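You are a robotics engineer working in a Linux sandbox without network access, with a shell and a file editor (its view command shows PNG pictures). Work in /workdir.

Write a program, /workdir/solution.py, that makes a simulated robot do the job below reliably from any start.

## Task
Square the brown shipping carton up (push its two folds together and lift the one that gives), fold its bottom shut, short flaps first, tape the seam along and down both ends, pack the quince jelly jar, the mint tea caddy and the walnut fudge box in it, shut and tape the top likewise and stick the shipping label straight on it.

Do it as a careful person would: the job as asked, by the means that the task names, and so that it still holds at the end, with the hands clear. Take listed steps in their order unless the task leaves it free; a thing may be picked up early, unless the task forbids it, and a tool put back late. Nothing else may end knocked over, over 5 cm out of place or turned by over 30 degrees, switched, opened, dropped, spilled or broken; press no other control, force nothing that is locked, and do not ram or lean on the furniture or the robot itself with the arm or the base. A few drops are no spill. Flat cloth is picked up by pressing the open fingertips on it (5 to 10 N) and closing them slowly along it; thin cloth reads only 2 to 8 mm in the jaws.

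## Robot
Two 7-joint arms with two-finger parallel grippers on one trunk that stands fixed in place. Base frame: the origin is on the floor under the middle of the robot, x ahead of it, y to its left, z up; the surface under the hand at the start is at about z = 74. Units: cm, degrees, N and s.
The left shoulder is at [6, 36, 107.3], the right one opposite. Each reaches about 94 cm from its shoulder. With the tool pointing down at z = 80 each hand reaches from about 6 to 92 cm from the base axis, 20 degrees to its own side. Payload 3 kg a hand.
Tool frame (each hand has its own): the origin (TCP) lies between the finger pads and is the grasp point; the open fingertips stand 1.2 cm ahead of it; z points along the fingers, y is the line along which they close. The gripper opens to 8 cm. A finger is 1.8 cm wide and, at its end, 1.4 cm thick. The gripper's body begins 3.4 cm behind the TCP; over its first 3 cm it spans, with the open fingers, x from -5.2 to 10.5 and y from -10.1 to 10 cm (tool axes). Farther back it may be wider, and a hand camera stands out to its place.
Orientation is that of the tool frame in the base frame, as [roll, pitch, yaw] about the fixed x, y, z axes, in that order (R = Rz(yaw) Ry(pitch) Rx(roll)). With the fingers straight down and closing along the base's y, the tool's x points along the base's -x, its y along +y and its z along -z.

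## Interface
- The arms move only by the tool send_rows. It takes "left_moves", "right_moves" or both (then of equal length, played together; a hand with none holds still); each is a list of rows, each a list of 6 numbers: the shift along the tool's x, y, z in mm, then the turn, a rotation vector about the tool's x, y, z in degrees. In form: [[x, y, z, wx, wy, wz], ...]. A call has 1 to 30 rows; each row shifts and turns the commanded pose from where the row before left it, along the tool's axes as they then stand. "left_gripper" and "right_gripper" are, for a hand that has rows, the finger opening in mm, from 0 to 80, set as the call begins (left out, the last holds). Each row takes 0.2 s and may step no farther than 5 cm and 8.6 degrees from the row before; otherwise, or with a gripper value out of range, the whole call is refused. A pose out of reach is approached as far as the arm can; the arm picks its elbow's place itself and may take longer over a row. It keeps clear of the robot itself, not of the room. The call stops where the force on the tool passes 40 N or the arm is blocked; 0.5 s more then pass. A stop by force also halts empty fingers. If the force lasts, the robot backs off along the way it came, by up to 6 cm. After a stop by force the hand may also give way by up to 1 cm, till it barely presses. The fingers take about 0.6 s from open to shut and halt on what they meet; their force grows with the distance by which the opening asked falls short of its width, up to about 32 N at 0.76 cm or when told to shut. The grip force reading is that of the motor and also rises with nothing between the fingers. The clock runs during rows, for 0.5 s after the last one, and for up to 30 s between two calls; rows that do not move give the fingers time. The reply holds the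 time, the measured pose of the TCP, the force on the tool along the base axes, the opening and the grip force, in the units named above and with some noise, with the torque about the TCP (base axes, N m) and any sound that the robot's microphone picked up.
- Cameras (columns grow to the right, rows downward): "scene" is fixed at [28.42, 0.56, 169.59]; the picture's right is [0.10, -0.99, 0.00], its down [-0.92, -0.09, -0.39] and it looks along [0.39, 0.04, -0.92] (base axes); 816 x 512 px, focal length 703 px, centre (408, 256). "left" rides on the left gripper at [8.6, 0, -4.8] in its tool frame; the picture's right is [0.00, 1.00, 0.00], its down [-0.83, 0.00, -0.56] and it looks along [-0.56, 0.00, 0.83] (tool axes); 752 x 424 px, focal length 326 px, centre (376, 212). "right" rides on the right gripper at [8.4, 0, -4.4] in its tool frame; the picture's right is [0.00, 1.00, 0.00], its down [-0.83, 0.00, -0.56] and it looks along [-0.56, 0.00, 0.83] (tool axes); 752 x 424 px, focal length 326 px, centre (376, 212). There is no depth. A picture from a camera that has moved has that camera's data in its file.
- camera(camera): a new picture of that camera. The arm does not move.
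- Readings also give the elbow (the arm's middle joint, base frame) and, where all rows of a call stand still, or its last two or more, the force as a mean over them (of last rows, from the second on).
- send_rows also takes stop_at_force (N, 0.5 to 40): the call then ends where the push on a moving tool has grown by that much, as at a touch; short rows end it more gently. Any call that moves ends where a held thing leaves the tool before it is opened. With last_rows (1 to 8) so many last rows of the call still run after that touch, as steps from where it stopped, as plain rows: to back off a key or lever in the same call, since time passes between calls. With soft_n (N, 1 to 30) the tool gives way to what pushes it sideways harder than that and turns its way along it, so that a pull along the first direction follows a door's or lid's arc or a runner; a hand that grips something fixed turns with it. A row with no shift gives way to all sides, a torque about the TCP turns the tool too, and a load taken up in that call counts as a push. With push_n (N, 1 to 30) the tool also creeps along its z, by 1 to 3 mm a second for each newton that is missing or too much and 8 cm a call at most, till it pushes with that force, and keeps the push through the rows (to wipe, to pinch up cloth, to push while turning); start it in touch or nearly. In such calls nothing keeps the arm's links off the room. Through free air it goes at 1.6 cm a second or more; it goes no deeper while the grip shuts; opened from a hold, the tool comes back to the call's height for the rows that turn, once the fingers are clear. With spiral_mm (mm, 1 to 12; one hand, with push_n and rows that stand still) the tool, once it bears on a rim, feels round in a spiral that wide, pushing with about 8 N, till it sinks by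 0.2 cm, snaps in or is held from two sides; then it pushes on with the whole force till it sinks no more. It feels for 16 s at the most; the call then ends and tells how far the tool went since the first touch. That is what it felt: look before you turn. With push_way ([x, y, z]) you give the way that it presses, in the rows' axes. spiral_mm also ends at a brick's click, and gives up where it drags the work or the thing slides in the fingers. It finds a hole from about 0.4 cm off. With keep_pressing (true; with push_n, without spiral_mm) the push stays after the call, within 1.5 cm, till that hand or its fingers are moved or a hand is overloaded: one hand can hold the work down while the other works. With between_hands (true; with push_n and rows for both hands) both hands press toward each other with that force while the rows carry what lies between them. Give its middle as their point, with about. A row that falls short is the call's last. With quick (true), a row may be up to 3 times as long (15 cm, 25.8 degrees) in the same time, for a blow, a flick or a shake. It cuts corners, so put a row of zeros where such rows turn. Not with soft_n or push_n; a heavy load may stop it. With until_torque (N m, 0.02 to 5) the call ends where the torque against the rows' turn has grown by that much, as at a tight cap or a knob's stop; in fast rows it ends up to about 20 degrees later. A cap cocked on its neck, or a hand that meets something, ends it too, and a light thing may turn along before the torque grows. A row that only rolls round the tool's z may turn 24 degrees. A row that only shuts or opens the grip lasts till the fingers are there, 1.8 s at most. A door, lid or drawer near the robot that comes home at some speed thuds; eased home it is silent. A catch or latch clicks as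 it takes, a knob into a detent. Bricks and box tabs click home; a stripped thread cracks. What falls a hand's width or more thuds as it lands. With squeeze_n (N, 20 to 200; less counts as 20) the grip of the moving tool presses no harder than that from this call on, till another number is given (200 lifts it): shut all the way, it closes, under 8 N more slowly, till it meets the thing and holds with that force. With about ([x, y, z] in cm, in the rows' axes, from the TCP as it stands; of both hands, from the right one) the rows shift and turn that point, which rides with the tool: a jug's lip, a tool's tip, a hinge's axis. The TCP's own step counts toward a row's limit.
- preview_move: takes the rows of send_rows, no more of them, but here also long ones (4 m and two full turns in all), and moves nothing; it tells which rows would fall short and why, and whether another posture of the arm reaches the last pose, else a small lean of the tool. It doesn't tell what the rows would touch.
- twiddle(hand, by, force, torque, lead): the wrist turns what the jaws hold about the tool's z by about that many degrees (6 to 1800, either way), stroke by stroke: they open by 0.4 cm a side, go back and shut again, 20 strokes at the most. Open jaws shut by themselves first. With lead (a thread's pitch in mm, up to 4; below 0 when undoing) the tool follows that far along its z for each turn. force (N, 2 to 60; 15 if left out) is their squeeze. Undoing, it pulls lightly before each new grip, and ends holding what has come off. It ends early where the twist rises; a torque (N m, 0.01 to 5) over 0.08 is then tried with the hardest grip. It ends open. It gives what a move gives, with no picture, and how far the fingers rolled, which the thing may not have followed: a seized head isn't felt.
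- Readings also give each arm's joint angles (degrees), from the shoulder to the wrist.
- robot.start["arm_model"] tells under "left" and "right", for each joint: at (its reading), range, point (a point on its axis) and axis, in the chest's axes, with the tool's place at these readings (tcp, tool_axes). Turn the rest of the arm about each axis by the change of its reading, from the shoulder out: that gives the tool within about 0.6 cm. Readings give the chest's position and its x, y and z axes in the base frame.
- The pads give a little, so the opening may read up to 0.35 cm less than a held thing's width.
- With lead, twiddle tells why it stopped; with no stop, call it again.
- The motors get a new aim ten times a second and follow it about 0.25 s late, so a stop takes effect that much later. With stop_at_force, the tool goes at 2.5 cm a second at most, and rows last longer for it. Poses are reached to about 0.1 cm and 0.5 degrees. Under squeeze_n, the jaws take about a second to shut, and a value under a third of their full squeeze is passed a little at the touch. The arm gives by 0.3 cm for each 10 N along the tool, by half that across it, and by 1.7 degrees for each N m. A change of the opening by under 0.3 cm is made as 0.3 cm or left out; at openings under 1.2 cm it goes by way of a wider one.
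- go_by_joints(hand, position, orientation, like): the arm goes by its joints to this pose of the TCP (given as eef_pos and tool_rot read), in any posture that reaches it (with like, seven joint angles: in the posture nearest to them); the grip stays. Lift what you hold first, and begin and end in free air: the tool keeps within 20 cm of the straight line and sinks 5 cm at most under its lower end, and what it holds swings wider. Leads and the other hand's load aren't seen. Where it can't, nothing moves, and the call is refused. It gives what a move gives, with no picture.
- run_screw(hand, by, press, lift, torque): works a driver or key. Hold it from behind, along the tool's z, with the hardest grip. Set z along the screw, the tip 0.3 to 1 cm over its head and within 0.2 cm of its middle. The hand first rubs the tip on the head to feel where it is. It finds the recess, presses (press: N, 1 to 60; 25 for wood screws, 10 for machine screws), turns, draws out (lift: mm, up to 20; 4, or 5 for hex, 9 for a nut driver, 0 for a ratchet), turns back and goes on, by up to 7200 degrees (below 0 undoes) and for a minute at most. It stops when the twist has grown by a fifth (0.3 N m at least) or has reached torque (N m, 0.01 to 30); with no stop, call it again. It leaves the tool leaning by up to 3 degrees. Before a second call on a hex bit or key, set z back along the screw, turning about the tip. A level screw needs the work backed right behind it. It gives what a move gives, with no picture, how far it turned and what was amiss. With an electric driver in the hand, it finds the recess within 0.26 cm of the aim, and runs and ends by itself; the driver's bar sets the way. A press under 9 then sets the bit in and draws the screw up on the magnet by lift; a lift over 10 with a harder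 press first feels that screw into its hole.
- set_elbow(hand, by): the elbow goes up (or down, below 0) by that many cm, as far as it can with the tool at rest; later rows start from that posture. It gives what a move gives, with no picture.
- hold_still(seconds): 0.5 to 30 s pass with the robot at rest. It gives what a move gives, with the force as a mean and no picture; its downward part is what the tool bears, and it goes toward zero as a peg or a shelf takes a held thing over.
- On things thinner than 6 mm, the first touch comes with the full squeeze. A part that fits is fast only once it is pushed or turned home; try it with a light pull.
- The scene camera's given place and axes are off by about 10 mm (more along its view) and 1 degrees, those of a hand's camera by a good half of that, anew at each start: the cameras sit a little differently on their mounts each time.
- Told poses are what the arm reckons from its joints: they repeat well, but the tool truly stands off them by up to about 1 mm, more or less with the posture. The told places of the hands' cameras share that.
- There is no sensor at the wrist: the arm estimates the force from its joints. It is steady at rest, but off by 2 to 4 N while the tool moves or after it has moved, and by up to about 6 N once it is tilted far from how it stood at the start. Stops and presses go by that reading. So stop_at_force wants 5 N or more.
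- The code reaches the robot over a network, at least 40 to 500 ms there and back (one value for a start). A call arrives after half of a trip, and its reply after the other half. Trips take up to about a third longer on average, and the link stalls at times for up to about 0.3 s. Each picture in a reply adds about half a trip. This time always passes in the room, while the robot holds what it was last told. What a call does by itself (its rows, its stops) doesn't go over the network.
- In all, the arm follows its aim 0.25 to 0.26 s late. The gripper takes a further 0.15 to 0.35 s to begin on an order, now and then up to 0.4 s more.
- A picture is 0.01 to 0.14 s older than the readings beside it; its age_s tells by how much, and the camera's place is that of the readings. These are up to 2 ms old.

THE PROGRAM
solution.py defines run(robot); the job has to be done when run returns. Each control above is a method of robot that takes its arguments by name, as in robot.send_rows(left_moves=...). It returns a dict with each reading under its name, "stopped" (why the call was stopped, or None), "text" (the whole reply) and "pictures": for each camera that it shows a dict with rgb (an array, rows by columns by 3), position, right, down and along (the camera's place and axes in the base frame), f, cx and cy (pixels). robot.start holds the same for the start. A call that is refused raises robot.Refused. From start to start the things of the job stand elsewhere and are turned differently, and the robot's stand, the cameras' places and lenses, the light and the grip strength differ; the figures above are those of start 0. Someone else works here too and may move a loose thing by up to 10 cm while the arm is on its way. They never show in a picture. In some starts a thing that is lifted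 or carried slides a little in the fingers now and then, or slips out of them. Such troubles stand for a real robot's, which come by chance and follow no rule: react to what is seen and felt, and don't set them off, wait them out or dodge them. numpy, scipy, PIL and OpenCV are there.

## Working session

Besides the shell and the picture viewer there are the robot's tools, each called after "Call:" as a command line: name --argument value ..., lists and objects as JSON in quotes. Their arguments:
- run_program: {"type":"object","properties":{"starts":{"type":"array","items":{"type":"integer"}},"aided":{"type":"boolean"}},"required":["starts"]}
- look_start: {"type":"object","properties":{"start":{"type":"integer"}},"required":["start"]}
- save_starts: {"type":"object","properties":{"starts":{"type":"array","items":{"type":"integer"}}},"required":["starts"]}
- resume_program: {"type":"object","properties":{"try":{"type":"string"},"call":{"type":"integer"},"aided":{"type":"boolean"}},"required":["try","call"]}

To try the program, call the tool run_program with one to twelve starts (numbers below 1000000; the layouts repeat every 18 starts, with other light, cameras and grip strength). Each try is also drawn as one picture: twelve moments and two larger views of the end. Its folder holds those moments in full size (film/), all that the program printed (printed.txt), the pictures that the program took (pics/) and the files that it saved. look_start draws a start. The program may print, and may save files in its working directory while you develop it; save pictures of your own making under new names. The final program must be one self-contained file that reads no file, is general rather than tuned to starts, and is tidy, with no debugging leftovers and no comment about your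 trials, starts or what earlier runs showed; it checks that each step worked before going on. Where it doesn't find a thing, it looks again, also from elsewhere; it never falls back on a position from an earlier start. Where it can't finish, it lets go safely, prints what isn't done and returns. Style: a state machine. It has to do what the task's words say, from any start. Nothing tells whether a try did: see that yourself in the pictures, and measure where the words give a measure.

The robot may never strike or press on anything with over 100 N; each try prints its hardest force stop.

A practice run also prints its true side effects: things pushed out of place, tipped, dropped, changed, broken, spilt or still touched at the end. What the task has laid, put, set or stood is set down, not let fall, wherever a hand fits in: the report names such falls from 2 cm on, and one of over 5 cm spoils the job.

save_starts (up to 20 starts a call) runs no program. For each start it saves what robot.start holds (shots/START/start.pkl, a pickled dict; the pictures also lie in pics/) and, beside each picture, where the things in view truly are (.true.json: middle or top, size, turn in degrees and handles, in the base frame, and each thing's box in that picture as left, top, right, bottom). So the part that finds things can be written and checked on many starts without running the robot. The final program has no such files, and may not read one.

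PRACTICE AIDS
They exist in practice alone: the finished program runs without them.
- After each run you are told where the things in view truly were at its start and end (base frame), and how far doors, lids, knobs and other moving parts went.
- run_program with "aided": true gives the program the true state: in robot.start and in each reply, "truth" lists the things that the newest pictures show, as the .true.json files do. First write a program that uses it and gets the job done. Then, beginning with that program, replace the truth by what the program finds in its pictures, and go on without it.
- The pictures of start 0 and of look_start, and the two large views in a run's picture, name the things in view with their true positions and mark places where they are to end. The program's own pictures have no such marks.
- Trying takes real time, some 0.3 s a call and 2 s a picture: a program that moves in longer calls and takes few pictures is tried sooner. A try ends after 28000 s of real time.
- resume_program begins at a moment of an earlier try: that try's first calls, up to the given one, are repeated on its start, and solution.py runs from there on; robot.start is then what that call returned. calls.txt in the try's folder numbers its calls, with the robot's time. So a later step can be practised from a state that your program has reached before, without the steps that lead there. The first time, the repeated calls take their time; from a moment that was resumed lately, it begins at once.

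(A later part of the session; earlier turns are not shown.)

```bash
cd /workdir; cat dev/lib0.py dev/lib1.py dev/lib2.py
```

```text
import math
import numpy as np
import cv2
from scipy.spatial.transform import Rotation as Rot

def unit(v):
    v = np.asarray(v, float)
    return v / np.linalg.norm(v)

def rot(axis, deg):
    return Rot.from_rotvec(unit(axis) * math.radians(deg)).as_matrix()

def pose(p, R):
    T = np.eye(4); T[:3, :3] = R; T[:3, 3] = p
    return T

def frame(z, x):
    z = unit(z); x = np.asarray(x, float); x = unit(x - z * (x @ z))
    return np.column_stack([x, np.cross(z, x), z])

DOWN = frame([0, 0, -1], [-1, 0, 0])

def between(A, B, s):
    w = Rot.from_matrix(A[:3, :3].T @ B[:3, :3]).as_rotvec()
    return pose(A[:3, 3] + s * (B[:3, 3] - A[:3, 3]), A[:3, :3] @ Rot.from_rotvec(w * s).as_matrix())

def gap(A, B):
    return (np.linalg.norm(A[:3, 3] - B[:3, 3]),
            math.degrees(Rot.from_matrix(A[:3, :3].T @ B[:3, :3]).magnitude()))

def row(A, B):
    d = A[:3, :3].T @ (B[:3, 3] - A[:3, 3]) * 10
    w = np.degrees(Rot.from_matrix(A[:3, :3].T @ B[:3, :3]).as_rotvec())
    return [float(v) for v in (*d, *w)]

HEARD = []
def heard():
    s = ' '.join(HEARD).replace('heard:', ''); del HEARD[:]; return s
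class Bot:
    def __init__(s, robot):
        s.r = robot; s.last = robot.start; s.truth = {}
        s.note(robot.start)
        s.cmd = {h: s.at(h) for h in ('left', 'right')}
    def note(s, rep):
        s.last = rep; HEARD.extend(l for l in rep.get('text', '').split(chr(10)) if 'heard' in l)
        for t in rep.get('truth', []) or []:
            if isinstance(t, dict): s.truth[t['name']] = t
        return rep
    def at(s, h):
        return pose(s.last[h + '_eef_pos'], Rot.from_euler('xyz', s.last[h + '_tool_rot'], degrees=True).as_matrix())
    def path(s, left=None, right=None, lg=None, rg=None, **kw):
        P = {h: p for h, p in (('left', left), ('right', right)) if p is not None}
        n = max(len(p) for p in P.values())
        for h in P: P[h] = list(P[h]) + [P[h][-1]] * (n - len(P[h]))
        for i in range(0, n, 30):
            a = dict(kw)
            for h, p in P.items():
                q = [s.cmd[h]] + p[i:i + 30]
                a[h + '_moves'] = [row(q[k], q[k + 1]) for k in range(len(q) - 1)]
                s.cmd[h] = q[-1]
            if lg is not None: a['left_gripper'] = lg
            if rg is not None: a['right_gripper'] = rg
            rep = s.note(s.r.send_rows(**a))
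            if rep['stopped']:
                'changed by' in rep['stopped'] or print('STOP', rep['stopped'][:175])
                for h in P: s.cmd[h] = s.at(h)
                break
            if any(gap(s.cmd[h], s.at(h))[0] > 3.5 for h in P) or 'short' in rep['text']:
                print('SHORT', [l[:110] for l in rep['text'].split(chr(10)) if 'short' in l])
                for h in P: s.cmd[h] = s.at(h)
                break
        return rep
    def go(s, left=None, right=None, step=4.0, turn=8.0, hold=0, **kw):
        G = {h: p for h, p in (('left', left), ('right', right)) if p is not None}
        n = 1
        for h, T in G.items():
            d, a = gap(s.cmd[h], T); n = max(n, math.ceil(d / step), math.ceil(a / turn))
        return s.path(**{h: [between(s.cmd[h], T, (k + 1) / n) for k in range(n)] + [T] * hold for h, T in G.items()}, **kw)
    def cam(s, c):
        last = s.last; rep = s.note(s.r.camera(camera=c)); s.last = dict(last, truth=rep.get('truth'))
        return rep['pictures'][c]
    def show(s, tag=''):
        L = s.last
        print(tag, 't', L['t'], *[f"| {h[0]} {L[h+'_eef_pos']} {L[h+'_tool_rot']} F{L[h+'_ft_force']} w{L[h+'_grip_width']} q{L[h+'_joint angles']}" for h in ('left', 'right')])

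def cam_pose(eye, target, up_hint):
    """Tool pose that puts the hand camera at eye, looking at target."""
    a = unit(np.subtract(target, eye))
    d = np.asarray(up_hint, float); d = unit(d - a * (d @ a))
    Rc = np.column_stack([np.cross(d, a), d, a])
    Rt = np.column_stack([[0, 1, 0], unit([-0.827, 0, -0.562]), unit([-0.562, 0, 0.827])])
    R = Rc @ Rt.T
    return pose(np.asarray(eye) - R @ np.array([8.5, 0, -4.6]), R)


ORDER = ['right wall', 'back wall', 'left wall'] + [f'{w} {e} flap' for e in ('bottom', 'top') for w in ('left', 'right', 'front', 'back')]
def carton_state(b):
    T = {t['name']: t for t in b.last.get('truth', [])}
    c = T.get('brown shipping carton')
    s = f"C{c['centre']} y{c['yaw']:g} t{c['tilt']}".replace(', ', ',') if c else 'C?'
    v = [('%d' % T['brown shipping carton ' + n]['now']) if 'brown shipping carton ' + n in T else '-' for n in ORDER]
    return s + ' W ' + ','.join(v[:3]) + ' B ' + ','.join(v[3:7]) + ' T ' + ','.join(v[7:])

def brief(b, tag=''):
    L = b.last
    f = lambda v: ','.join('%.1f' % x for x in v)
    snd = [l for l in L['text'].split('\n') if 'sound' in l or 'hear' in l]
    print(tag, carton_state(b), '|L', f(L['left_eef_pos']), 'F', f(L['left_ft_force']), '|R', f(L['right_eef_pos']), 'F', f(L['right_ft_force']), *snd)

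def place(R, p_tool, p_world):
    return pose(np.asarray(p_world, float) - R @ np.asarray(p_tool, float), R)
def shifted(T, d):
    return pose(T[:3, 3] + np.asarray(d, float), T[:3, :3])
def ang(b, n='left wall'):
    return b.truth['brown shipping carton ' + n]['now']

def gun_state(b):
    g = b.truth.get('red tape gun')
    return {k: v for k, v in g.items() if k not in ('name', 'size')} if g else None
def others(b):
    return [t for t in b.last.get('truth', []) if 'tape' in t['name'] and 'gun' not in t['name']]

def resumed(robot):
    b = Bot.__new__(Bot); b.r = robot; b.truth = {}; b.note(robot.start); b.note(robot.hold_still(seconds=0.5))
    b.cmd = {h: b.at(h) for h in ('left', 'right')}
    return b

UP = np.array([0, 0, 1.])
def clamp_pose(c, a, o, half, al=28):
    out = {}
    for h, s in (('left', 1), ('right', -1)):
        z = -s * a * math.cos(math.radians(al)) - o * math.sin(math.radians(al))
        out[h] = place(frame(z, o), [0.7, 0, 1.2], np.asarray(c) + s * a * half)
    return out
def both(P):
    return {h: [p[h] for p in P] for h in ('left', 'right')}
def look(b):
    b.cam('scene')

def part(b, n):
    return np.array(b.truth['brown shipping carton ' + n]['centre'])
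def wall(b):
    T = {t['name']: t for t in b.last.get('truth', [])}
    for n, f in (('left wall', 0), ('right wall', 0), ('back wall', 1)):
        if 'brown shipping carton ' + n in T:
            v = T['brown shipping carton ' + n]['now']; return 180 - v if f else v
PARK = dict(left=pose([52, 33, 108], DOWN), right=pose([52, -33, 108], DOWN))

def cframe(b):
    """Carton frame from truth (standing): origin at wall-height centre, x along seam (far), y left, z up."""
    f = np.array(b.truth['brown shipping carton']['centre']); k = part(b, 'back wall')
    yaw = math.radians(b.truth['brown shipping carton']['yaw'])
    ex = np.array([math.cos(yaw), math.sin(yaw), 0]); ex *= np.sign(ex[0])
    return pose((f + k) / 2, np.column_stack([ex, np.cross(UP, ex), UP]))
import re
def zrot(deg): return rot(UP, deg)
def frame_at(p, yaw): return pose(p, zrot(yaw))
def yaw_of(C): return math.degrees(math.atan2(C[1, 0], C[0, 0]))
def see(b, want):
    """Carton frame: origin at wall-height centre, x along the seam nearest to `want` degrees."""
    b.cam('scene'); T = {t['name'][22:]: t for t in b.last['truth'] if t['name'].startswith('brown shipping carton')}
    yaw = T['inside' if 'inside' in T else '']['yaw']; yaw += 180 * round((want - yaw) / 180)
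    w = [np.array(T[n]['centre']) for n in ('', 'back wall') if n in T]
    p = (w[0] + w[1]) / 2 if len(w) == 2 else (np.r_[T['inside']['top'][:2], w[0][2]] if 'inside' in T else w[0] + 7.65 * np.array([math.sin(math.radians(T['']['yaw'])), -math.cos(math.radians(T['']['yaw'])), 0]))
    return frame_at(p, yaw)

def turn_carton(b, C, goal):
    """Pinch the long flap on the +y side and carry the carton along the table."""
    grip = pose([0, 7.65, 5.1 + 7.6 - 1.6], DOWN)
    b.go(left=shifted(C @ grip, [0, 0, 7]), lg=45); b.go(left=C @ grip, step=1.5)
    b.go(left=C @ grip, hold=5, lg=0); print('pinch', b.last['left_grip_width'], b.last['left_ft_force'])
    n = max(1, math.ceil(gap(C, goal)[1] / 4), math.ceil(gap(C, goal)[0] / .8))
    b.path(left=[between(C, goal, (k + 1) / n) @ grip for k in range(n)]); brief(b, 'turned')
    b.go(left=goal @ grip, hold=4, lg=30); b.go(left=shifted(goal @ grip, [0, 0, 8]), step=2); b.go(left=PARK['left'])

def short_pose(C, phi, r, lean=20, back=0):
    out = {}; t = math.radians(phi)
    for h, s in (('left', 1), ('right', -1)):
        R = rot([0, 1, 0], lean * s) @ frame([0, 0, -1], [0, 1, 0])
        k = -s * np.sign(R[0, 1])
        x = 11.15 - r * math.sin(t) + .2 * math.cos(t) + back; z = 4.7 + r * math.cos(t) + .2 * math.sin(t)
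        out[h] = C @ place(R, [0, k * (5.4 if phi + lean <= 90 else 4.0), 1.2], [s * x, 0, z])
    return out
def fold_short(b, C, over=135):
    P = short_pose(C, 0, 6, back=2)
    b.go(**{h: shifted(T, [0, 0, 9]) for h, T in P.items()}, lg=80, rg=80); b.go(**P, step=2)
    for phi, r in ((0, 6), (25, 5.5), (45, 4.8), (65, 4.2), (85, 3.6), (110, 3.3), (over, 3.2), (over + 8, 3.2)):
        b.go(**short_pose(C, phi, r), step=.4); b.cam('scene'); brief(b, 'short %g' % phi)
    b.note(b.r.hold_still(seconds=12))
    for phi, r in ((110, 3.2), (80, 3.4)): b.go(**short_pose(C, phi, r), step=.5)
    b.go(**{h: shifted(b.cmd[h], [0, 4 if h == 'left' else -4, 12]) for h in P}, step=2); b.go(**PARK)

def long_pose(C, phi, r, lean=33, back=0, x=0):
    out = {}; t = math.radians(phi)
    for h, s in (('left', 1), ('right', -1)):
        R = rot([1, 0, 0], -lean * s) @ frame([0, 0, -1], [0, s, 0])
        y = 7.65 - r * math.sin(t) + .2 * math.cos(t) + back; z = 5.1 + r * math.cos(t) + .2 * math.sin(t)
        out[h] = C @ place(R, [-0.9 if phi + lean < 90 else 0.9, 0, 1.2], [x, s * y, z])
    return out
def fold_long(b, C):
    P = long_pose(C, 0, 6, back=2)
    b.go(**{h: shifted(T, [0, 0, 8]) for h, T in P.items()}, lg=80, rg=80); b.go(**P, step=2)
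    for phi, r in ((0, 6), (25, 5.7), (45, 5.2), (65, 4.4), (80, 3.8), (95, 3.4)):
        b.go(**long_pose(C, phi, r), step=.4); b.cam('scene'); brief(b, 'long %g' % phi)
        if b.last['stopped']: return
    b.note(b.r.hold_still(seconds=12)); brief(b, 'held')
    for phi, r in ((65, 4.4), (35, 5.4)): b.go(**long_pose(C, phi, r), step=.5)
    b.go(**{h: shifted(b.cmd[h], [0, 4 if h == 'left' else -4, 8]) for h in P}, step=2); b.go(**PARK)

ROLLER = np.array([-19.4, -3.35, 0])
def take_gun(b):
    b.cam('scene'); g = b.truth['red tape gun']; a = math.radians(g['yaw'])
    u = np.array([math.cos(a), math.sin(a), 0]); v = np.array([-u[1], u[0], 0])
    p = np.array(g['centre']) - 7 * u - 1.5 * v; p[2] = 78.2
    R = frame([0, 0, -1], -u)
    b.go(right=pose(p + [0, 0, 14], R), rg=50); b.go(right=pose(p, R), step=1.5)
    b.go(right=pose(p, R), hold=3, rg=28); p = p + 2.2 * u
    b.go(right=pose(p, R), step=.4); p = p + .4 * u
    b.go(right=pose(p, R), step=.08, rg=0, hold=2, squeeze_n=200); b.cam('right'); print(b.last['right_grip_width'], b.last['right_gripper_force'])
    b.go(right=pose(p + [0, 0, 3], R), step=.5, hold=4); print('lifted', b.last['right_ft_force'], b.last['right_wrist_torque']); b.cam('right'); b.go(right=pose(p + [0, 0, 28], R), step=2)
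    b.go(right=pose([62, -25, 110], frame([0, 1, 0], [-1, 0, 0])), turn=5)
    b.go(right=pose([62, -10, 116], frame([0, 1, 0], [0, 0, 1])), turn=5, hold=2); b.cam('scene')
    ROLLER[:] = (np.linalg.inv(b.at('right')) @ np.r_[np.array(b.truth['red tape gun']['centre']) + [-4.67, 0, -13.45], 1])[:3]; print('ROLLER', ROLLER)
def gun_pose(C, x, z, lean):
    """Roller axis at (x, 0, z) of the carton; lean > 0 tips the handle toward -x."""
    return C @ place(rot([0, 1, 0], -lean) @ frame([0, 1, 0], [0, 0, 1]), ROLLER, [x, 0, z])
def hold_pose(C, x, z, lean=35):
    return C @ place(rot([0, 1, 0], -lean) @ DOWN, [0.9, 0, 1.2], [x, 0, z])
def tb(b, tag):
    L = b.last; f = lambda v: ','.join('%.1f' % x for x in v)
    snd = [l for l in L['text'].split('\n') if 'sound' in l or 'hear' in l]
    rl = (b.at('right') @ np.r_[ROLLER, 1])[:3]
    print(tag, re.sub(r' t9.*B', '', carton_state(b).split(' T ')[0]), 'FL', f(L['left_ft_force']), '|roller', f(rl), 'F', f(L['right_ft_force']), 'Ty %.2f' % L['right_wrist_torque'][1], 'w', L['right_grip_width'], *snd, *others(b))
def side_hold(C, x, y, z, lean=40):
    return C @ place(rot([1, 0, 0], -lean) @ frame([0, 0, -1], [0, 1, 0]), [0.9, 0, 1.2], [x, y, z])
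def press_rows(b, poses, way, n):
    """Right hand rows with a kept push along the base-frame direction `way`."""
    w = b.cmd['right'][:3, :3].T @ np.asarray(way, float)
    b.path(right=poses, push_n=n, push_way=[float(x) for x in w]); b.cmd['right'] = b.at('right')
def top_hold(C, x, z, lean=20):
    return C @ place(rot([1, 0, 0], -lean) @ frame([0, 0, -1], [0, 1, 0]), [0.9, 0, 1.2], [x, 2, z])
def handle_line(b):
    """Direction (degrees) and offset of the gun's handle in the right tool frame."""
    p = b.cam('right'); im = cv2.GaussianBlur(p['rgb'], (0, 0), 1.5).astype(float)
    red = (im[..., 0] > 2.6 * im[..., 1]) & (im[..., 0] > 2.6 * im[..., 2]) & (im[..., 0] > 25)
    Rc = np.column_stack([[0, 1, 0], unit([-0.827, 0, -0.562]), unit([-0.562, 0, 0.827])])
    pts = []
    for r in range(20, 280, 10):
        c = np.flatnonzero(red[r])
        if len(c) < 40: continue
        run = max(np.split(c, np.flatnonzero(np.diff(c) > 12) + 1), key=len)
        d = Rc @ [((run[0] + run[-1]) / 2 - p['cx']) / p['f'], (r - p['cy']) / p['f'], 1]
        pts.append(np.array([8.4, 0, -4.4]) + d * (3.3 / d[2]))
    pts = np.array(pts); k = np.polyfit(pts[:, 0], pts[:, 1], 1)
    return math.degrees(math.atan(k[0])), k[1], float(np.std(pts[:, 1] - np.polyval(k, pts[:, 0])))

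def splay_pose(C, psi, r, lean, off=0):
    """Fingertips on the inner faces of the long flaps, which lean out by psi."""
    out = {}; t = math.radians(psi)
    for h, s in (('left', 1), ('right', -1)):
        R = rot([1, 0, 0], -lean * s) @ frame([0, 0, -1], [0, s, 0])
        y = 7.65 + r * math.sin(t) - (.2 + off) * math.cos(t); z = 5.1 + r * math.cos(t) + (.2 + off) * math.sin(t)
        out[h] = C @ place(R, [0.9 if psi - lean < 90 else -0.9, 0, 1.2], [0, s * y, z])
    return out
def st(b, tag):
    b.cam('scene'); f = lambda v: ','.join('%.1f' % x for x in v)
    print(tag, carton_state(b), 'F', f(b.last['left_ft_force']), '|', f(b.last['right_ft_force']))
def splay(b, C, over=125):
    P = splay_pose(C, 0, 5.4, 25, 1.9)
    b.go(**{h: shifted(T, [0, 0, 7]) for h, T in P.items()}, lg=80, rg=80); b.go(**P, step=1.5); st(b, 'in')
    for psi, r, lean in ((25, 5.4, 25), (50, 5.2, 20), (75, 5, 10), (95, 4.6, 0), (110, 4.4, 0), (over, 4.2, 0)):
        b.go(**splay_pose(C, psi, r, lean), step=.5, turn=3); st(b, 'out %g' % psi)
        if b.last['stopped']: break
    b.note(b.r.hold_still(seconds=10))
    for psi, r, lean in ((95, 4.6, 0), (60, 5, 0)): b.go(**splay_pose(C, psi, r, lean), step=.6)
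    b.go(**{h: shifted(b.cmd[h], [0, 0, 6]) for h in P}, step=2); st(b, 'splayed')
def raise_pose(C, psi, gap=0, lean=30):
    """The inner sides of the fingers against the edges of the long flaps, which lean out by psi."""
    out = {}; t = math.radians(psi)
    for h, s in (('left', 1), ('right', -1)):
        R = rot([1, 0, 0], -lean * s) @ frame([0, 0, -1], [0, s, 0])
        out[h] = C @ place(R, [-0.9, 0, -0.4], [0, s * (7.65 + 7.6 * math.sin(t) + gap), 5.1 + 7.6 * math.cos(t)])
    return out

def snd(b): return ' '.join(l for l in b.last['text'].split('\n') if 'heard' in l)
def on_end(p, yaw):
    """Frame of a carton that lies on a short wall with its open end toward the robot."""
    return pose(p, zrot(yaw) @ rot([0, 1, 0], -90))
def lowest(C, zlo, zhi):
    return min((C @ [x, y, z, 1])[2] for x in (-11.35, 11.35) for y in (-7.85, 7.85) for z in (zlo, zhi))
def raised(C, zlo, zhi, gap): return shifted(C, [0, 0, 74 + gap - lowest(C, zlo, zhi)])
def clamp(C, half, x=-8, z=2, t=0, al=8):
    return {h: C @ T for h, T in clamp_pose([x, 0, z], np.array([0, 1., 0]), rot([0, 1, 0], t) @ UP, half, al).items()}
def preview(b, h, Ts):
    q = [b.cmd[h]] + Ts
    return b.r.preview_move(**{h + '_moves': [row(q[k], q[k + 1]) for k in range(len(Ts))]})
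def pinch_flip(b, E, goal, zlo):
    g = pose([8.4, 7.65, 11.5], rot([0, 1, 0], 45) @ DOWN)
    b.go(left=E @ g @ pose([0, 0, -9], np.eye(3)), lg=45, turn=6); b.go(left=E @ g, step=1); b.show()
    b.go(left=E @ g, hold=5, lg=0); st(b, 'pinch %g' % b.last['left_grip_width'])
    for ks in (range(0, 8), range(8, 16), range(16, 25)):
        b.path(left=[raised(between(E, goal, max(0, k - 2) / 22), zlo, 12.7, min(2.5, .5 + k * .5)) @ g for k in ks]); st(b, 'flip')
    b.go(left=raised(goal, zlo, 12.7, 0) @ g, step=.3); st(b, 'down'); b.show()
    b.go(left=b.cmd['left'], hold=4, lg=30); b.go(left=b.cmd['left'] @ pose([0, 0, -6], np.eye(3)), step=1.5); b.go(left=PARK['left'], turn=6)
def carry(b, pick, put, opening, tag):
    b.go(left=shifted(pick, [0, 0, 10]), lg=80, turn=6); b.go(left=pick, step=1.5)
    b.go(left=pick, hold=6, lg=0, squeeze_n=20); w = b.last['left_grip_width']
    top = 74 + 18 + 1.5 + (pick[2, 3] - 75.2)
    up = lambda T: pose([T[0, 3], T[1, 3], top], T[:3, :3])
    b.go(left=up(pick), step=2); b.note(b.r.hold_still(seconds=.6)); print(tag, 'w', w, b.last['left_grip_width'], b.last['left_ft_force'])
    b.go(left=up(put[0]), step=2, turn=5)
    for T in put: b.go(left=T, step=.5, stop_at_force=12); print('  at', np.round(b.at('left')[:3, 3] - T[:3, 3], 1), b.last['left_ft_force'], b.last['stopped'])
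    b.go(left=b.cmd['left'], hold=4, lg=w * 10 + 9); print('  ', snd(b))
    for T in put[-2::-1]: b.go(left=T, step=1)
    b.go(left=up(put[0]), step=2); b.cam('left')

CAM_AXES = np.column_stack([[0, 1, 0], unit([-0.827, 0, -0.562]), unit([-0.562, 0, 0.827])])
def handle_axis(rgb, f, cx, cy):
    im = cv2.GaussianBlur(rgb.astype(np.float32), (0, 0), sigmaX=.8, sigmaY=2.5)
    share = (im[..., 1] + 2) / (im[..., 0] + im[..., 1] + 6)
    own = np.median(share[200:290, int(cx) - 15:int(cx) + 15])
    mask = cv2.morphologyEx((share < own + .07).astype(np.uint8), cv2.MORPH_CLOSE, np.ones((5, 9), np.uint8))
    n, lab = cv2.connectedComponents(mask); k = lab[260, int(cx)]
    grad = np.abs(cv2.Sobel(im, cv2.CV_32F, 1, 0))[..., 1:].sum(2)
    rows = np.arange(6, 295, 4); N = []; res = []
    for side in (0, -1):
        P = []
        for r in rows:
            c = np.flatnonzero(lab[r] == k)
            if len(c) < 30 or not 8 < c[side] < rgb.shape[1] - 8: continue
            c = c[side] - 6 + int(np.argmax(grad[r, c[side] - 6:c[side] + 7])); a, b, d = grad[r, c - 1:c + 2]
            P.append((r, c + np.clip(.5 * (a - d) / (a - 2 * b + d - 1e-6), -1, 1)))
        r, e = np.array(P).T; ok = r > 150
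        for _ in range(6):
            p = np.polyfit(r[ok], e[ok], 1); d = np.abs(e - np.polyval(p, r)); ok = d < max(.8, 2 * np.median(d[ok]))
        a, b = [np.array([(np.polyval(p, r) - cx) / f, (r - cy) / f, 1]) for r in (120, 300)]
        N.append(CAM_AXES @ unit(np.cross(a, b))); res.append((round(d[ok].std(), 2), int(ok.sum())))
    d = unit(np.cross(*N)); d *= np.sign(d[0])
    half = math.acos(N[0] @ N[1]) / 2
    m = unit(np.cross(unit(N[0] + N[1]), d)); m *= np.sign(m[2])
    p = np.array([8.4, 0, -4.4]) + m * 1.1 / math.tan(half); p -= d * p[0] / d[0]
    return d, p, res

def take_gun(b):
    b.cam('scene'); g = b.truth['red tape gun']; a = math.radians(g['yaw'])
    u = np.array([math.cos(a), math.sin(a), 0]); v = np.array([-u[1], u[0], 0])
    p = np.array(g['centre']) - 3.1 * u - 1.7 * v; p[2] = 78.2
    R = frame([0, 0, -1], -u)
    b.go(right=pose(p + [0, 0, 14], R), rg=50); b.go(right=pose(p, R), step=1.5)
    b.go(right=pose(p, R), hold=5, rg=0, squeeze_n=200); b.cam('right')
    A = pose(p + [0, 0, 12], R); B = pose([62, -18, 112], frame([0, 1, 0], [0, 0, 1]))
    b.path(right=[pose(p + [0, 0, z], R) for z in (1, 3.5, 7.5, 12)] + [between(A, B, (k + 1) / 15) for k in range(15)] + [B] * 3)
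    b.cam('right'); b.cam('scene')
    print('GUN', (np.linalg.inv(b.at('right')) @ np.r_[np.array(b.truth['red tape gun']['centre']), 1])[:3], b.truth['red tape gun']['tilt'], b.last['right_joint angles'])
    return pose(p, R)
def tq(b, C, tag):
    L = b.last; f = lambda v: ','.join('%.1f' % x for x in v)
    print(tag, 'FL', f(L['left_ft_force']), '|roller', f((np.linalg.inv(C) @ b.at('right') @ np.r_[ROLLER, 1])[:3]), 'F', f(L['right_ft_force']), 'w', L['right_grip_width'], heard())

HOME = dict(left=[-1.1, -15.6, 4.7, 133.7, 1.4, 62.0, 2.9], right=[1.1, -15.6, -4.7, 133.7, -1.4, 62.0, -2.9])
def home(b, h):
    b.go(**{h: PARK[h]}, turn=6)
    if np.abs(np.subtract(b.last[h + '_joint angles'], HOME[h])).max() > 25:
        b.note(b.r.go_by_joints(hand=h, position=list(PARK[h][:3, 3]), orientation=[180, 0, 180], like=HOME[h])); b.cmd[h] = b.at(h)
def tape(b, C, G, low):
    ex = C[:3, 0]
    b.go(right=gun_pose(C, 14.5, 9, -10)); b.go(right=gun_pose(C, 14.5, low, -10), step=1.5)
    b.go(right=gun_pose(C, 11.7, low, -10), step=.3, hold=2); tq(b, C, 'press')
    b.go(right=gun_pose(C, 11.7, 4.6, -10), step=.35); tq(b, C, 'up')
    b.go(right=gun_pose(C, 12.9, 5.2, -10), step=.3); b.go(right=gun_pose(C, 12.7, 7.6, -10), step=.4)
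    b.go(right=gun_pose(C, 10.4, 7.6, -6), step=.4, turn=1); tq(b, C, 'over')
    b.go(right=gun_pose(C, 10.4, 5, -6), step=.2, stop_at_force=6); tq(b, C, 'land')
    T = b.cmd['right']; press_rows(b, [T] * 3 + [shifted(T, -.4 * i * ex) for i in range(1, 27)], [0, 0, -1], 9); tq(b, C, 'top')
    b.go(left=shifted(b.cmd['left'], [-2, 0, 4]), step=.6); home(b, 'left')
    T = b.cmd['right']; press_rows(b, [T] * 3 + [shifted(T, -.41 * i * ex) for i in range(1, 27)], [0, 0, -1], 9); tq(b, C, 'top')
    b.go(right=shifted(b.cmd['right'], [0, 0, 1.2]), step=.4)
    b.go(right=gun_pose(C, -12, 7.5, 45), step=.6, turn=4); tq(b, C, 'round')
    H = lambda z: C @ pose([5.6, 0, z + 1.2], DOWN)
    b.go(left=H(13), lg=60); b.go(left=H(6), step=1); b.go(left=H(4.6), step=.3); tq(b, C, 'hold')
    b.go(right=gun_pose(C, -14, 6, 65), step=.6, turn=4); b.go(right=gun_pose(C, -13.6, 4.4, 75), step=.6, turn=4); tq(b, C, 'ready')
    T = b.cmd['right']; press_rows(b, [T] * 10, ex, 7); tq(b, C, 'press')
    T = b.cmd['right']; n = 14; press_rows(b, [shifted(T, [0, 0, (low - 4.2) * i / n]) for i in range(1, n + 1)], ex, 7); tq(b, C, 'down')
    b.go(right=shifted(b.cmd['right'], -2 * ex), step=.6); tq(b, C, 'back')
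    b.go(left=shifted(b.cmd['left'], [0, 0, 8]), step=2); home(b, 'left')
    b.go(right=gun_pose(C, -15, 8, 60), turn=5); tq(b, C, 'up'); b.go(right=gun_pose(C, -12, 14, 20), turn=5); tq(b, C, 'up')
def return_gun(b, G):
    G = G @ pose([2, -.8, 0], np.eye(3)); p = G[:3, 3]
    b.go(right=pose([60, -20, 112], frame([0, 1, 0], [0, 0, 1]))); b.go(right=shifted(G, [0, 0, 14]), turn=8)
    b.go(right=shifted(G, [0, 0, 1.2]), step=1.6, stop_at_force=20); print(b.last['stopped'], b.last['right_ft_force'])
    b.go(right=shifted(G, [0, 0, -.6]), step=.3, stop_at_force=9); print((b.at('right')[:3, 3] - p).round(1))
    b.go(right=b.cmd['right'], hold=4, rg=45); b.go(right=shifted(b.cmd['right'], [0, 0, 12]), step=2); home(b, 'right')
```

```bash
cd /workdir; for f in s1 s2 s3 s4 h5 h6 t7 p1 q1 q2 q3; do echo "#### $f"; cat dev/$f.py; done
```

```text
#### s1
def run(robot):
    b = Bot(robot)
    b.go(**PARK); b.cam('scene')
    c = part(b, 'back wall') + [0, 15, 0]
    p = np.array([c[0], c[1] - 8.5, 0])
    b.go(right=pose(p + [0, 0, 90], DOWN), rg=80); b.go(right=pose(p + [0, 0, 77.8], DOWN), step=2)
    b.go(right=pose(p + [0, 0, 75.5], DOWN), step=.4, stop_at_force=6)
    T = shifted(b.cmd['right'], [0, 0, -.6]); b.go(right=T)
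    b.go(right=shifted(T, [-7.3, 1.7, 0]), step=.7); b.go(right=shifted(b.cmd['right'], [0, 0, 12]), step=2)
    b.go(**PARK); b.cam('scene'); brief(b, 'dragged')
    c = part(b, 'back wall') + [0, 15, 0]
    RL = frame([0, 0, -1], [0, -1, 0]); RR = frame([0, 0, -1], [0, -1, 0])
    yl = c[1] + 11.3; yr = c[1] - 26.3
    xl = c[0]; xr = c[0] - 1
    b.go(left=pose([xl, yl + 1.3, 92], RL), right=pose([xr, yr - 1.3, 90], RR), lg=40, rg=40); b.show()
    b.go(left=pose([xl, yl + 1.3, 75.4], RL), right=pose([xr, yr - 1.3, 75.4], RR), step=1.5); brief(b, 'down')
    b.go(left=pose([xl, yl - 1.5, 75.4], RL), right=pose([xr, yr + 1.5, 75.4], RR), step=.2, stop_at_force=6); brief(b, 'push')
    y0 = b.cmd['left'][1, 3]
    b.go(right=shifted(b.cmd['right'], [0, 1.2, 0]), left=shifted(b.cmd['left'], [0, -1.2, 0]), step=.3); brief(b, 'load')
    def arc(a, pre):
        t = math.radians(a)
        return pose([xl, y0 + 1.2 - pre - 22.3 * (1 - math.cos(t)), 75.4 + 22.3 * (math.sin(t) - .035) - min(.8, (a - 2) / 30)], RL)
    for a, pre in ((3, 2.5), (5, 2.5), (7, 2.4), (10, 2.0), (16, 1.5), (24, .8), (35, .4), (45, 0), (52, 0)):
        b.go(left=arc(a, pre), step=.3 if a < 12 else .6); brief(b, 'arc %g' % a)
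        if a == 7 and wall(b) < 4: return
    b.cam('scene')
#### s2
def run(robot):
    b = resumed(robot); b.cam('scene')
    RL = frame([0, 0, -1], [0, -1, 0]); RR = RL
    L = 22.3
    e = lambda a: np.array([0, L * math.cos(math.radians(a)), L * math.sin(math.radians(a))])
    pl = b.at('left')[:3, 3] + [0, -.2, 0]; pr = (b.at('right') @ [-.9, 0, 1.2, 1])[:3] + [0, .2, 0]
    d = np.array([5, 11.5, 0])
    b.go(left=pose(pl + d, RL), right=place(RR, [-.9, 0, 1.2], pr + d), step=.8); brief(b, 'shift')
    pl = pl + d; pr = pr + d
    b.go(right=place(rot([1, 0, 0], 22) @ RR, [-.9, 0, 1.2], pr + [0, .5, .9]), turn=4); brief(b, 'tilt')
    for a in (60, 70, 78, 85):
        b.go(left=pose(pl + e(a) - e(50.3) + [0, max(0, (a - 76) * .12), 0], RL), step=.7); brief(b, 'arc %g' % a)
    b.go(left=shifted(b.cmd['left'], [0, 0, -3]), step=.6); brief(b, 'slide')
    b.go(left=shifted(b.cmd['left'], [0, 0, -2]), step=.3, stop_at_force=8); brief(b, 'down')
    b.go(left=shifted(b.cmd['left'], [0, 0, -.4])); brief(b, 'press')
    b.go(right=shifted(b.cmd['right'], [0, -3, 1])); brief(b, 'right off')
    b.go(right=shifted(b.cmd['right'], [-3, -8, 25])); b.go(right=PARK['right']); b.cam('scene'); brief(b, 'right away')
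    p0 = b.cmd['left'][:3, 3].copy(); a0 = wall(b)
    for a in (95, 105, 115, 125, 135):
        b.go(left=pose(p0 + e(a) - e(a0), RL), step=.7); brief(b, 'over %g' % a)
    b.cam('scene')
    for a in (125, 115, 105, 95, 88):
        b.go(left=pose(p0 + e(a) - e(a0) + [0, .2, .3], RL), step=.8); brief(b, 'back %g' % a)
    b.go(left=shifted(b.cmd['left'], [0, 2, 1]), step=.5); b.go(left=shifted(b.cmd['left'], [0, 3, 7])); b.go(**PARK); b.cam('scene'); brief(b, 'free')
#### s3
def run(robot):
    b = resumed(robot); b.cam('scene')
    RL = frame([0, 0, -1], [0, -1, 0])
    b.note(robot.hold_still(seconds=10)); brief(b, 'held')
    e = lambda a: np.array([0, 22.3 * math.cos(math.radians(a)), 22.3 * math.sin(math.radians(a))])
    p0 = np.array([62.8, 18.1, 97.1])
    for a in (125, 105, 88):
        b.go(left=pose(p0 + e(a) - e(88) + [0, .2, .3], RL), step=.8)
    b.go(left=shifted(b.cmd['left'], [0, 2, 1]), step=.5); b.go(left=shifted(b.cmd['left'], [0, 3, 7])); b.go(**PARK); b.cam('scene'); brief(b, 'free')
    b.note(robot.hold_still(seconds=10)); brief(b, 'later')
#### s4
def run(robot):
    b = resumed(robot); b.cam('scene')
    RL = frame([0, 0, -1], [0, -1, 0]); RR = RL
    pl = b.at('left')[:3, 3] + [0, -.2, 0]; pr = (b.at('right') @ [-.9, 0, 1.2, 1])[:3] + [0, .2, 0]
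    d = np.array([5, 11.5, 0])
    for s in (.5, .75, .85, .92, 1, 1.1):
        b.go(left=pose(pl + d * s, RL), right=place(RR, [-.9, 0, 1.2], pr + d * s), step=.8); brief(b, 'shift'); print(b.last['right_wrist_torque'], b.last['right_joint angles'], b.last['right_elbow'], b.last['stopped'])
    b.cam('scene')
#### h5
def long_pose(C, phi, r, lean=33, back=0, x=0):
    out = {}; t = math.radians(phi)
    for h, s in (('left', 1), ('right', -1)):
        R = rot([1, 0, 0], -lean * s) @ frame([0, 0, -1], [0, s, 0])
        y = 7.65 - r * math.sin(t) + .2 * math.cos(t) + back; z = 5.1 + r * math.cos(t) + .2 * math.sin(t)
        out[h] = C @ place(R, [-0.9 if phi + lean < 90 else 0.9, 0, 1.2], [x, s * y, z])
    return out
def run(robot):
    b = resumed(robot); b.cam('scene')
    C = cframe(b); print(C[:3, 3])
    P = long_pose(C, 0, 6, back=2)
    b.go(**{h: shifted(T, [0, 0, 8]) for h, T in P.items()}, lg=80, rg=80); b.show()
    b.go(**P, step=2); b.cam('scene'); brief(b, 'ready')
    for phi, r in ((0, 6), (8, 6), (16, 6), (25, 5.7), (45, 5.2), (65, 4.4), (80, 3.8), (92, 3.4)):
        b.go(**long_pose(C, phi, r), step=.4, hold=3); b.cam('scene'); brief(b, 'phi %g' % phi)
        if b.last['stopped']: break
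    b.note(robot.hold_still(seconds=10)); brief(b, 'held')
    for phi, r in ((65, 4.4), (45, 5.2), (25, 5.7)):
        b.go(**long_pose(C, phi, r), step=.5)
    b.go(**{h: shifted(b.cmd[h], [0, 0, 8]) for h in P}, step=2); b.go(**PARK); b.cam('scene'); brief(b, 'free')
#### h6
def run(robot):
    b = resumed(robot)
    C = see(b, 0); turn_carton(b, C, frame_at([60, 3, C[2, 3]], 90))
    C = see(b, 90); print(C[:3, 3], yaw_of(C)); fold_short(b, C)
    C = see(b, 90); brief(b, 'shorts'); turn_carton(b, C, frame_at([60, 3, C[2, 3]], 0))
    C = see(b, 0); print(C[:3, 3], yaw_of(C)); fold_long(b, C); b.cam('scene'); brief(b, 'longs')
#### t7
def run(robot):
    b = resumed(robot); C = frame_at([60.9, 2.5, 86.6], 1); ROLLER[:] = [-19.1, -3.4, 0]
    q = lambda tag: print(tag, snd(b), b.last['right_joint angles'])
    b.go(right=shifted(b.cmd['right'], [-2, 0, 0]), step=.6); q('back')
    b.go(left=shifted(b.cmd['left'], [0, 0, 8]), step=2); b.go(left=PARK['left'])
    b.go(right=gun_pose(C, -14.5, 7, 60), turn=5); q('up'); b.go(right=gun_pose(C, -8, 10, 20), turn=5); q('up')
    b.go(right=shifted(gun_pose(C, -4, 10, 10), [0, -22, 0]), turn=5); q('side')
    a = math.radians(0); u = np.array([math.cos(a), math.sin(a), 0]); v = np.array([-u[1], u[0], 0])
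    p = np.array([61.4, -42.6, 78.2]) - 4.4 * u - 1.5 * v; R = frame([0, 0, -1], -u)
    b.go(right=pose(p + [0, 0, 24], R), turn=5); q('r2')
    b.go(right=pose(p + [0, 0, 2], R), step=1.5); b.go(right=pose(p - [0, 0, .5], R), step=.3, stop_at_force=6); print(b.at('right')[:3, 3], snd(b))
    b.go(right=b.cmd['right'], hold=4, rg=40); b.go(right=shifted(b.cmd['right'], -2 * u), step=.6); b.go(right=shifted(b.cmd['right'], [0, 0, 12]), step=2)
    b.go(right=PARK['right']); b.cam('scene'); print(gun_state(b)); q('park')
    C = see(b, 0); kw = dict(x=-7, z=1.5, t=-30)
    b.go(**{h: shifted(T, [0, 0, 9]) for h, T in clamp(C, 11, **kw).items()}, lg=50, rg=50, turn=6); b.go(**clamp(C, 9, **kw), step=1.5); b.show()
    b.go(**clamp(C, 7, **kw), step=.15, stop_at_force=6); half = (b.at('left')[1, 3] - b.at('right')[1, 3]) / 2 - (clamp(C, 0, **kw)['left'][1, 3] - C[1, 3]); print('half', half)
    half -= .3; b.go(**clamp(C, half, **kw), step=.15); st(b, 'clamped')
    E = on_end([62, 2.5, 85.35], 0) @ pose([0, 0, 0], rot([1, 0, 0], 180))
    E = pose([62, 2.5, 85.35], rot([0, 1, 0], 90))
    for ks in ((0, 1, 2, 3, 4, 5, 6), (7, 8, 9, 10, 11, 12), (13, 14, 15, 16, 17, 18)):
        b.path(**both([clamp(raised(between(C, E, k / 18), -12.7, 5.3, min(1.2, .5 + k * .3)), half, **kw) for k in ks])); st(b, 'tip')
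    b.go(**clamp(raised(E, -12.7, 5.3, 0), half, **kw), step=.2); st(b, 'down'); b.show()
    b.go(**clamp(E, 11, **kw), step=.5); b.go(**{h: shifted(T, [0, 0, 8]) for h, T in clamp(E, 14, **kw).items()}); b.go(**PARK, turn=6); st(b, 'on end'); b.show()
#### p1
def run(robot):
    b = resumed(robot); b.cam('scene')
    E = on_end([60.75, 2.35, 85.35], 11)
    pinch_flip(b, E, frame_at([59, 3, 79.3], 90), -5.3)
    C = see(b, 90); print(C[:3, 3], yaw_of(C)); turn_carton(b, C, frame_at([59, 3, C[2, 3]], 0))
    C = see(b, 0); print(C[:3, 3], yaw_of(C)); splay(b, C); b.go(**PARK)
    C = see(b, 0); print(C[:3, 3], yaw_of(C))
    at = lambda x, y, h, R: C @ pose([x, y, h - 5.3], R)
    t = b.truth['mint tea caddy']; R = zrot(-90) @ DOWN
    carry(b, pose(np.r_[t['centre'][:2], 82.7 - .7], zrot(-20) @ DOWN), [at(4, .3, 11.5, DOWN), at(5.7, .3, 10.5, DOWN), at(5.7, .3, 7.55, DOWN)], 52, 'caddy')
    t = b.truth['walnut fudge box']; L = rot([1, 0, 0], 5) @ R
    carry(b, pose(np.r_[t['centre'][:2], 79.2 + .1], zrot(t['yaw'] - 90) @ L), [at(0, -3.2, 16, L), at(0, -3.2, 6, L)], 46, 'fudge')
    t = b.truth['quince jelly jar']; L = rot([1, 0, 0], 12) @ R
    carry(b, pose(np.r_[t['centre'][:2], 82.3 - 1], L), [at(0, 4.15, 16, L), at(0, 4.15, 6.45, L)], 54, 'jar')
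    b.go(left=PARK['left']); b.cam('scene'); print(C[:3, 3], *[(b.truth[n]['centre'], b.truth[n]['tilt']) for n in ('mint tea caddy', 'walnut fudge box', 'quince jelly jar')])
#### q1
def run(robot):
    b = resumed(robot); C = see(b, 0)
    a = -ang(b, 'front top flap')
    P = raise_pose(C, a, 1.5)
    b.go(**{h: shifted(T, [0, 0, 6]) for h, T in P.items()}, lg=80, rg=80); b.go(**P, step=1.5)
    for psi, lean in ((a - 3, 30), (58, 20), (45, 5), (30, 0), (15, 0), (3, 0)):
        b.go(**raise_pose(C, psi, 0, lean), step=.5, turn=3)
    b.go(**long_pose(C, 17, 6, 20), step=.5, turn=3); st(b, 'over')
    b.note(robot.hold_still(seconds=10)); b.go(**long_pose(C, -20, 6), step=.5)
    b.go(**{h: shifted(b.cmd[h], [0, 0, 8]) for h in P}); b.go(**PARK)
    C = see(b, 0); st(b, 'raised'); turn_carton(b, C, frame_at([59, 3, C[2, 3]], 90))
    C = see(b, 90); print(C[:3, 3], yaw_of(C))
    P = short_pose(C, 0, 6, back=2)
    b.go(**{h: shifted(T, [0, 0, 9]) for h, T in P.items()}, lg=80, rg=80); b.go(**P, step=2)
    for phi, r in ((0, 6), (25, 5.5), (45, 4.8), (65, 4.2), (85, 3.6), (110, 3.3), (135, 3.2), (143, 3.2)):
        b.go(right=short_pose(C, phi, r)['right'], left=short_pose(C, min(phi, 100), max(r, 3.5))['left'], step=.4)
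        if phi > 80: st(b, 'short %g' % phi)
    b.note(b.r.hold_still(seconds=10))
    for phi, r in ((110, 3.2), (80, 3.4)): b.go(right=short_pose(C, phi, r)['right'], left=short_pose(C, phi - 25, 3.8)['left'], step=.5)
    b.go(**{h: shifted(b.cmd[h], [0, 4 if h == 'left' else -4, 12]) for h in P}, step=2); b.go(**PARK)
    C = see(b, -90); st(b, 'shorts'); turn_carton2(b, C, frame_at([59, 3, C[2, 3]], 0))
    C = see(b, 0); print(C[:3, 3], yaw_of(C))
    hold = lambda phi, r: short_pose(C @ pose([0, 2.5, 0], np.eye(3)), phi, r)['right']
    b.go(left=shifted(hold(45, 4.8), [0, 0, 9]), lg=80, right=shifted(long_pose(C, 0, 6, back=2, x=4)['right'], [0, 0, 8]), rg=80)
    b.go(left=hold(45, 4.8), right=long_pose(C, 0, 6, back=2, x=4)['right'], step=1.5); b.show()
    for phi, r in ((65, 4.2), (85, 3.6), (97, 3.5)): b.go(left=hold(phi, r), step=.4)
    st(b, 'held')
    for phi, r in ((0, 6), (25, 5.7), (45, 5.2), (55, 4.8)):
        b.go(right=long_pose(C, phi, r, x=4)['right'], step=.3); st(b, 'long %g' % phi)
    b.go(left=shifted(b.cmd['left'], [0, 0, 12]), step=1.5); st(b, 'left off')
    P = long_pose(C, 0, 6, back=2)['left']; b.go(left=shifted(P, [0, 0, 8])); b.go(left=P, step=1.5)
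    for phi, r in ((0, 6), (25, 5.7), (45, 5.2)): b.go(left=long_pose(C, phi, r)['left'], step=.4)
    st(b, 'left 45')
    for phi, r in ((65, 4.4), (80, 3.8), (95, 3.4)):
        b.go(left=long_pose(C, phi, r)['left'], right=long_pose(C, phi, r, x=4)['right'], step=.4); st(b, 'long %g' % phi)
    b.note(b.r.hold_still(seconds=10))
    for phi, r in ((65, 4.4), (35, 5.4)): b.go(left=long_pose(C, phi, r)['left'], right=long_pose(C, phi, r, x=4)['right'], step=.5)
    b.go(**{h: shifted(b.cmd[h], [0, 4 if h == 'left' else -4, 8]) for h in ('left', 'right')}, step=2); b.go(**PARK); st(b, 'longs')
def turn_carton2(b, C, goal):
    grip = pose([0, 7.65, 5.1 + 7.6 - 1.6], DOWN)
    b.go(left=shifted(C @ grip, [0, 0, 7]), lg=45); b.show(); b.go(left=C @ grip, step=1.5)
    b.go(left=C @ grip, hold=5, lg=0); print('pinch', b.last['left_grip_width'], b.last['left_ft_force'])
    n = max(1, math.ceil(gap(C, goal)[1] / 4), math.ceil(gap(C, goal)[0] / .8))
    b.path(left=[between(C, goal, (k + 1) / n) @ grip for k in range(n)]); brief(b, 'turned')
    b.go(left=goal @ grip, hold=4, lg=30); b.go(left=shifted(goal @ grip, [0, 0, 8]), step=2); b.go(left=PARK['left'])
#### q2
def run(robot):
    b = resumed(robot)
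    C = see(b, 90); print(C[:3, 3], yaw_of(C))
    P = short_pose(C, 0, 6, back=2)
    b.go(**{h: shifted(T, [0, 0, 9]) for h, T in P.items()}, lg=80, rg=80); b.go(**P, step=2)
    for phi, r in ((0, 6), (25, 5.5), (45, 4.8), (65, 4.2), (85, 3.6), (110, 3.3), (135, 3.2), (143, 3.2)):
        b.go(right=short_pose(C, phi, r)['right'], left=short_pose(C, min(phi, 100), max(r, 3.5))['left'], step=.4)
        if phi > 80: st(b, 'short %g' % phi)
    b.note(b.r.hold_still(seconds=10))
    for phi, r in ((110, 3.2), (80, 3.4)): b.go(right=short_pose(C, phi, r)['right'], left=short_pose(C, phi - 25, 3.8)['left'], step=.5)
    b.go(**{h: shifted(b.cmd[h], [0, 4 if h == 'left' else -4, 12]) for h in P}, step=2); b.go(**PARK)
    C = see(b, -90); st(b, 'shorts'); turn_carton2(b, C, frame_at([59, 3, C[2, 3]], 0))
    C = see(b, 0); print(C[:3, 3], yaw_of(C))
    hold = lambda phi, r: short_pose(C @ pose([0, 2.5, 0], np.eye(3)), phi, r)['right']
    b.go(left=shifted(hold(45, 4.8), [0, 0, 9]), lg=80, right=shifted(long_pose(C, 0, 6, back=2, x=4)['right'], [0, 0, 8]), rg=80)
    b.go(left=hold(45, 4.8), right=long_pose(C, 0, 6, back=2, x=4)['right'], step=1.5); b.show()
    for phi, r in ((65, 4.2), (85, 3.6), (97, 3.5)): b.go(left=hold(phi, r), step=.4)
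    st(b, 'held')
    for phi, r in ((0, 6), (25, 5.7), (45, 5.2), (55, 4.8)):
        b.go(right=long_pose(C, phi, r, x=4)['right'], step=.3); st(b, 'long %g' % phi)
    b.go(left=shifted(b.cmd['left'], [0, 0, 12]), step=1.5); st(b, 'left off')
    P = long_pose(C, 0, 6, back=2)['left']; b.go(left=shifted(P, [0, 0, 8])); b.go(left=P, step=1.5)
    for phi, r in ((0, 6), (25, 5.7), (45, 5.2)): b.go(left=long_pose(C, phi, r)['left'], step=.4)
    st(b, 'left 45')
    for phi, r in ((65, 4.4), (80, 3.8), (95, 3.4)):
        b.go(left=long_pose(C, phi, r)['left'], right=long_pose(C, phi, r, x=4)['right'], step=.4); st(b, 'long %g' % phi)
    b.note(b.r.hold_still(seconds=10))
    for phi, r in ((65, 4.4), (35, 5.4)): b.go(left=long_pose(C, phi, r)['left'], right=long_pose(C, phi, r, x=4)['right'], step=.5)
    b.go(**{h: shifted(b.cmd[h], [0, 4 if h == 'left' else -4, 8]) for h in ('left', 'right')}, step=2); b.go(**PARK); st(b, 'longs')
def turn_carton2(b, C, goal):
    grip = pose([0, 7.65, 5.1 + 7.6 - 1.6], DOWN)
    b.go(left=shifted(C @ grip, [0, 0, 7]), lg=45); b.show(); b.go(left=C @ grip, step=1.5)
    b.go(left=C @ grip, hold=5, lg=0); print('pinch', b.last['left_grip_width'], b.last['left_ft_force'])
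    n = max(1, math.ceil(gap(C, goal)[1] / 4), math.ceil(gap(C, goal)[0] / .8))
    b.path(left=[between(C, goal, (k + 1) / n) @ grip for k in range(n)]); brief(b, 'turned')
    b.go(left=goal @ grip, hold=4, lg=30); b.go(left=shifted(goal @ grip, [0, 0, 8]), step=2); b.go(left=PARK['left'])
#### q3
def run(robot):
    b = resumed(robot); C = see(b, 0); print(C[:3, 3], yaw_of(C))
    g0 = dict(b.truth['red tape gun'])
    G = take_gun(b); ROLLER[:] = [-17.0, -3.3, 0]
    b.go(left=hold_pose(C, -8, 15), lg=80); b.go(left=hold_pose(C, -8, 7), step=.6); st(b, 'half')
    b.go(left=hold_pose(C, -8, 6.2), step=.3, hold=2, lg=40); b.go(left=hold_pose(C, -8, 5.3 - .9), step=.3); st(b, 'hold')
    b.go(right=gun_pose(C, 14.5, 9, -10)); b.go(right=gun_pose(C, 14.5, -1.5, -10), step=1.5, hold=2); tq(b, C, 'ready')
    b.go(right=gun_pose(C, 11.5, -1.5, -10), step=.3, hold=3); tq(b, C, 'press')
    b.go(right=gun_pose(C, 11.5, 4.5, -10), step=.4); tq(b, C, 'up')
    b.go(right=shifted(b.cmd['right'], [1.2, 0, .6]), step=.3); b.go(right=shifted(b.cmd['right'], [0, 0, 2.5]), step=.4); tq(b, C, 'off')
    b.cam('right')
    b.go(right=gun_pose(C, 9.2, 7.6, -6), step=.4, turn=1); tq(b, C, 'over')
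    b.go(right=gun_pose(C, 9.2, 5, -6), step=.2, stop_at_force=6); tq(b, C, 'land')
    ex = C[:3, 0]
    T = b.cmd['right']; press_rows(b, [T] * 3 + [shifted(T, -.4 * i * ex) for i in range(1, 25)], [0, 0, -1], 9); tq(b, C, 'top')
    b.go(left=shifted(b.cmd['left'], [-2, 0, 4]), step=.6); b.go(left=pose([50, 28, 108], DOWN)); st(b, 'left off')
    T = b.cmd['right']; press_rows(b, [T] * 3 + [shifted(T, -.4 * i * ex) for i in range(1, 25)], [0, 0, -1], 9); tq(b, C, 'top')
    b.go(right=shifted(b.cmd['right'], [0, 0, 1.2]), step=.4); b.cam('right'); st(b, 'edge')
    b.go(right=gun_pose(C, -12, 7.5, 45), step=.6, turn=4); tq(b, C, 'round')
    H = lambda z: C @ pose([5.6, 0, z + 1.2], DOWN)
    b.go(left=H(13), lg=50); b.go(left=H(6), step=1); b.go(left=H(4.7), step=.3); tq(b, C, 'hold')
    b.go(right=gun_pose(C, -14, 6, 65), step=.6, turn=4); b.go(right=gun_pose(C, -14, 4.2, 75), step=.6, turn=4); tq(b, C, 'ready'); b.show()
    T = b.cmd['right']; press_rows(b, [T] * 14, ex, 7); tq(b, C, 'press')
    T = b.cmd['right']; press_rows(b, [shifted(T, [0, 0, -.3 * i]) for i in range(1, 20)], ex, 7); tq(b, C, 'down'); b.show()
    b.go(right=shifted(b.cmd['right'], -2 * ex), step=.6); tq(b, C, 'back')
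    b.go(left=shifted(b.cmd['left'], [0, 0, 8]), step=2); b.go(left=PARK['left'])
    b.go(right=gun_pose(C, -14.5, 7, 60), turn=5); tq(b, C, 'up'); b.go(right=gun_pose(C, -8, 12, 20), turn=5); tq(b, C, 'up')
    b.go(right=shifted(gun_pose(C, -4, 17, 10), [0, -22, 0]), turn=5); tq(b, C, 'side')
    a = math.radians(g0['yaw']); u = np.array([math.cos(a), math.sin(a), 0]); v = np.array([-u[1], u[0], 0])
    p = G[:3, 3]; R = G[:3, :3]
    b.go(right=pose(p + [0, 0, 24], R), turn=5)
    b.go(right=pose(p + [0, 0, 2], R), step=1.5); b.go(right=pose(p - [0, 0, .5], R), step=.3, stop_at_force=6)
    b.go(right=b.cmd['right'], hold=4, rg=40); b.go(right=shifted(b.cmd['right'], [0, 0, 12]), step=2)
    b.go(right=PARK['right']); st(b, 'done'); print(gun_state(b), heard())
    b.go(left=cam_pose(C[:3, 3] + [-24, 10, 22], C[:3, 3] + [-8, 0, 0], [1, 0, 0])); b.cam('left'); b.go(left=PARK['left'])
```

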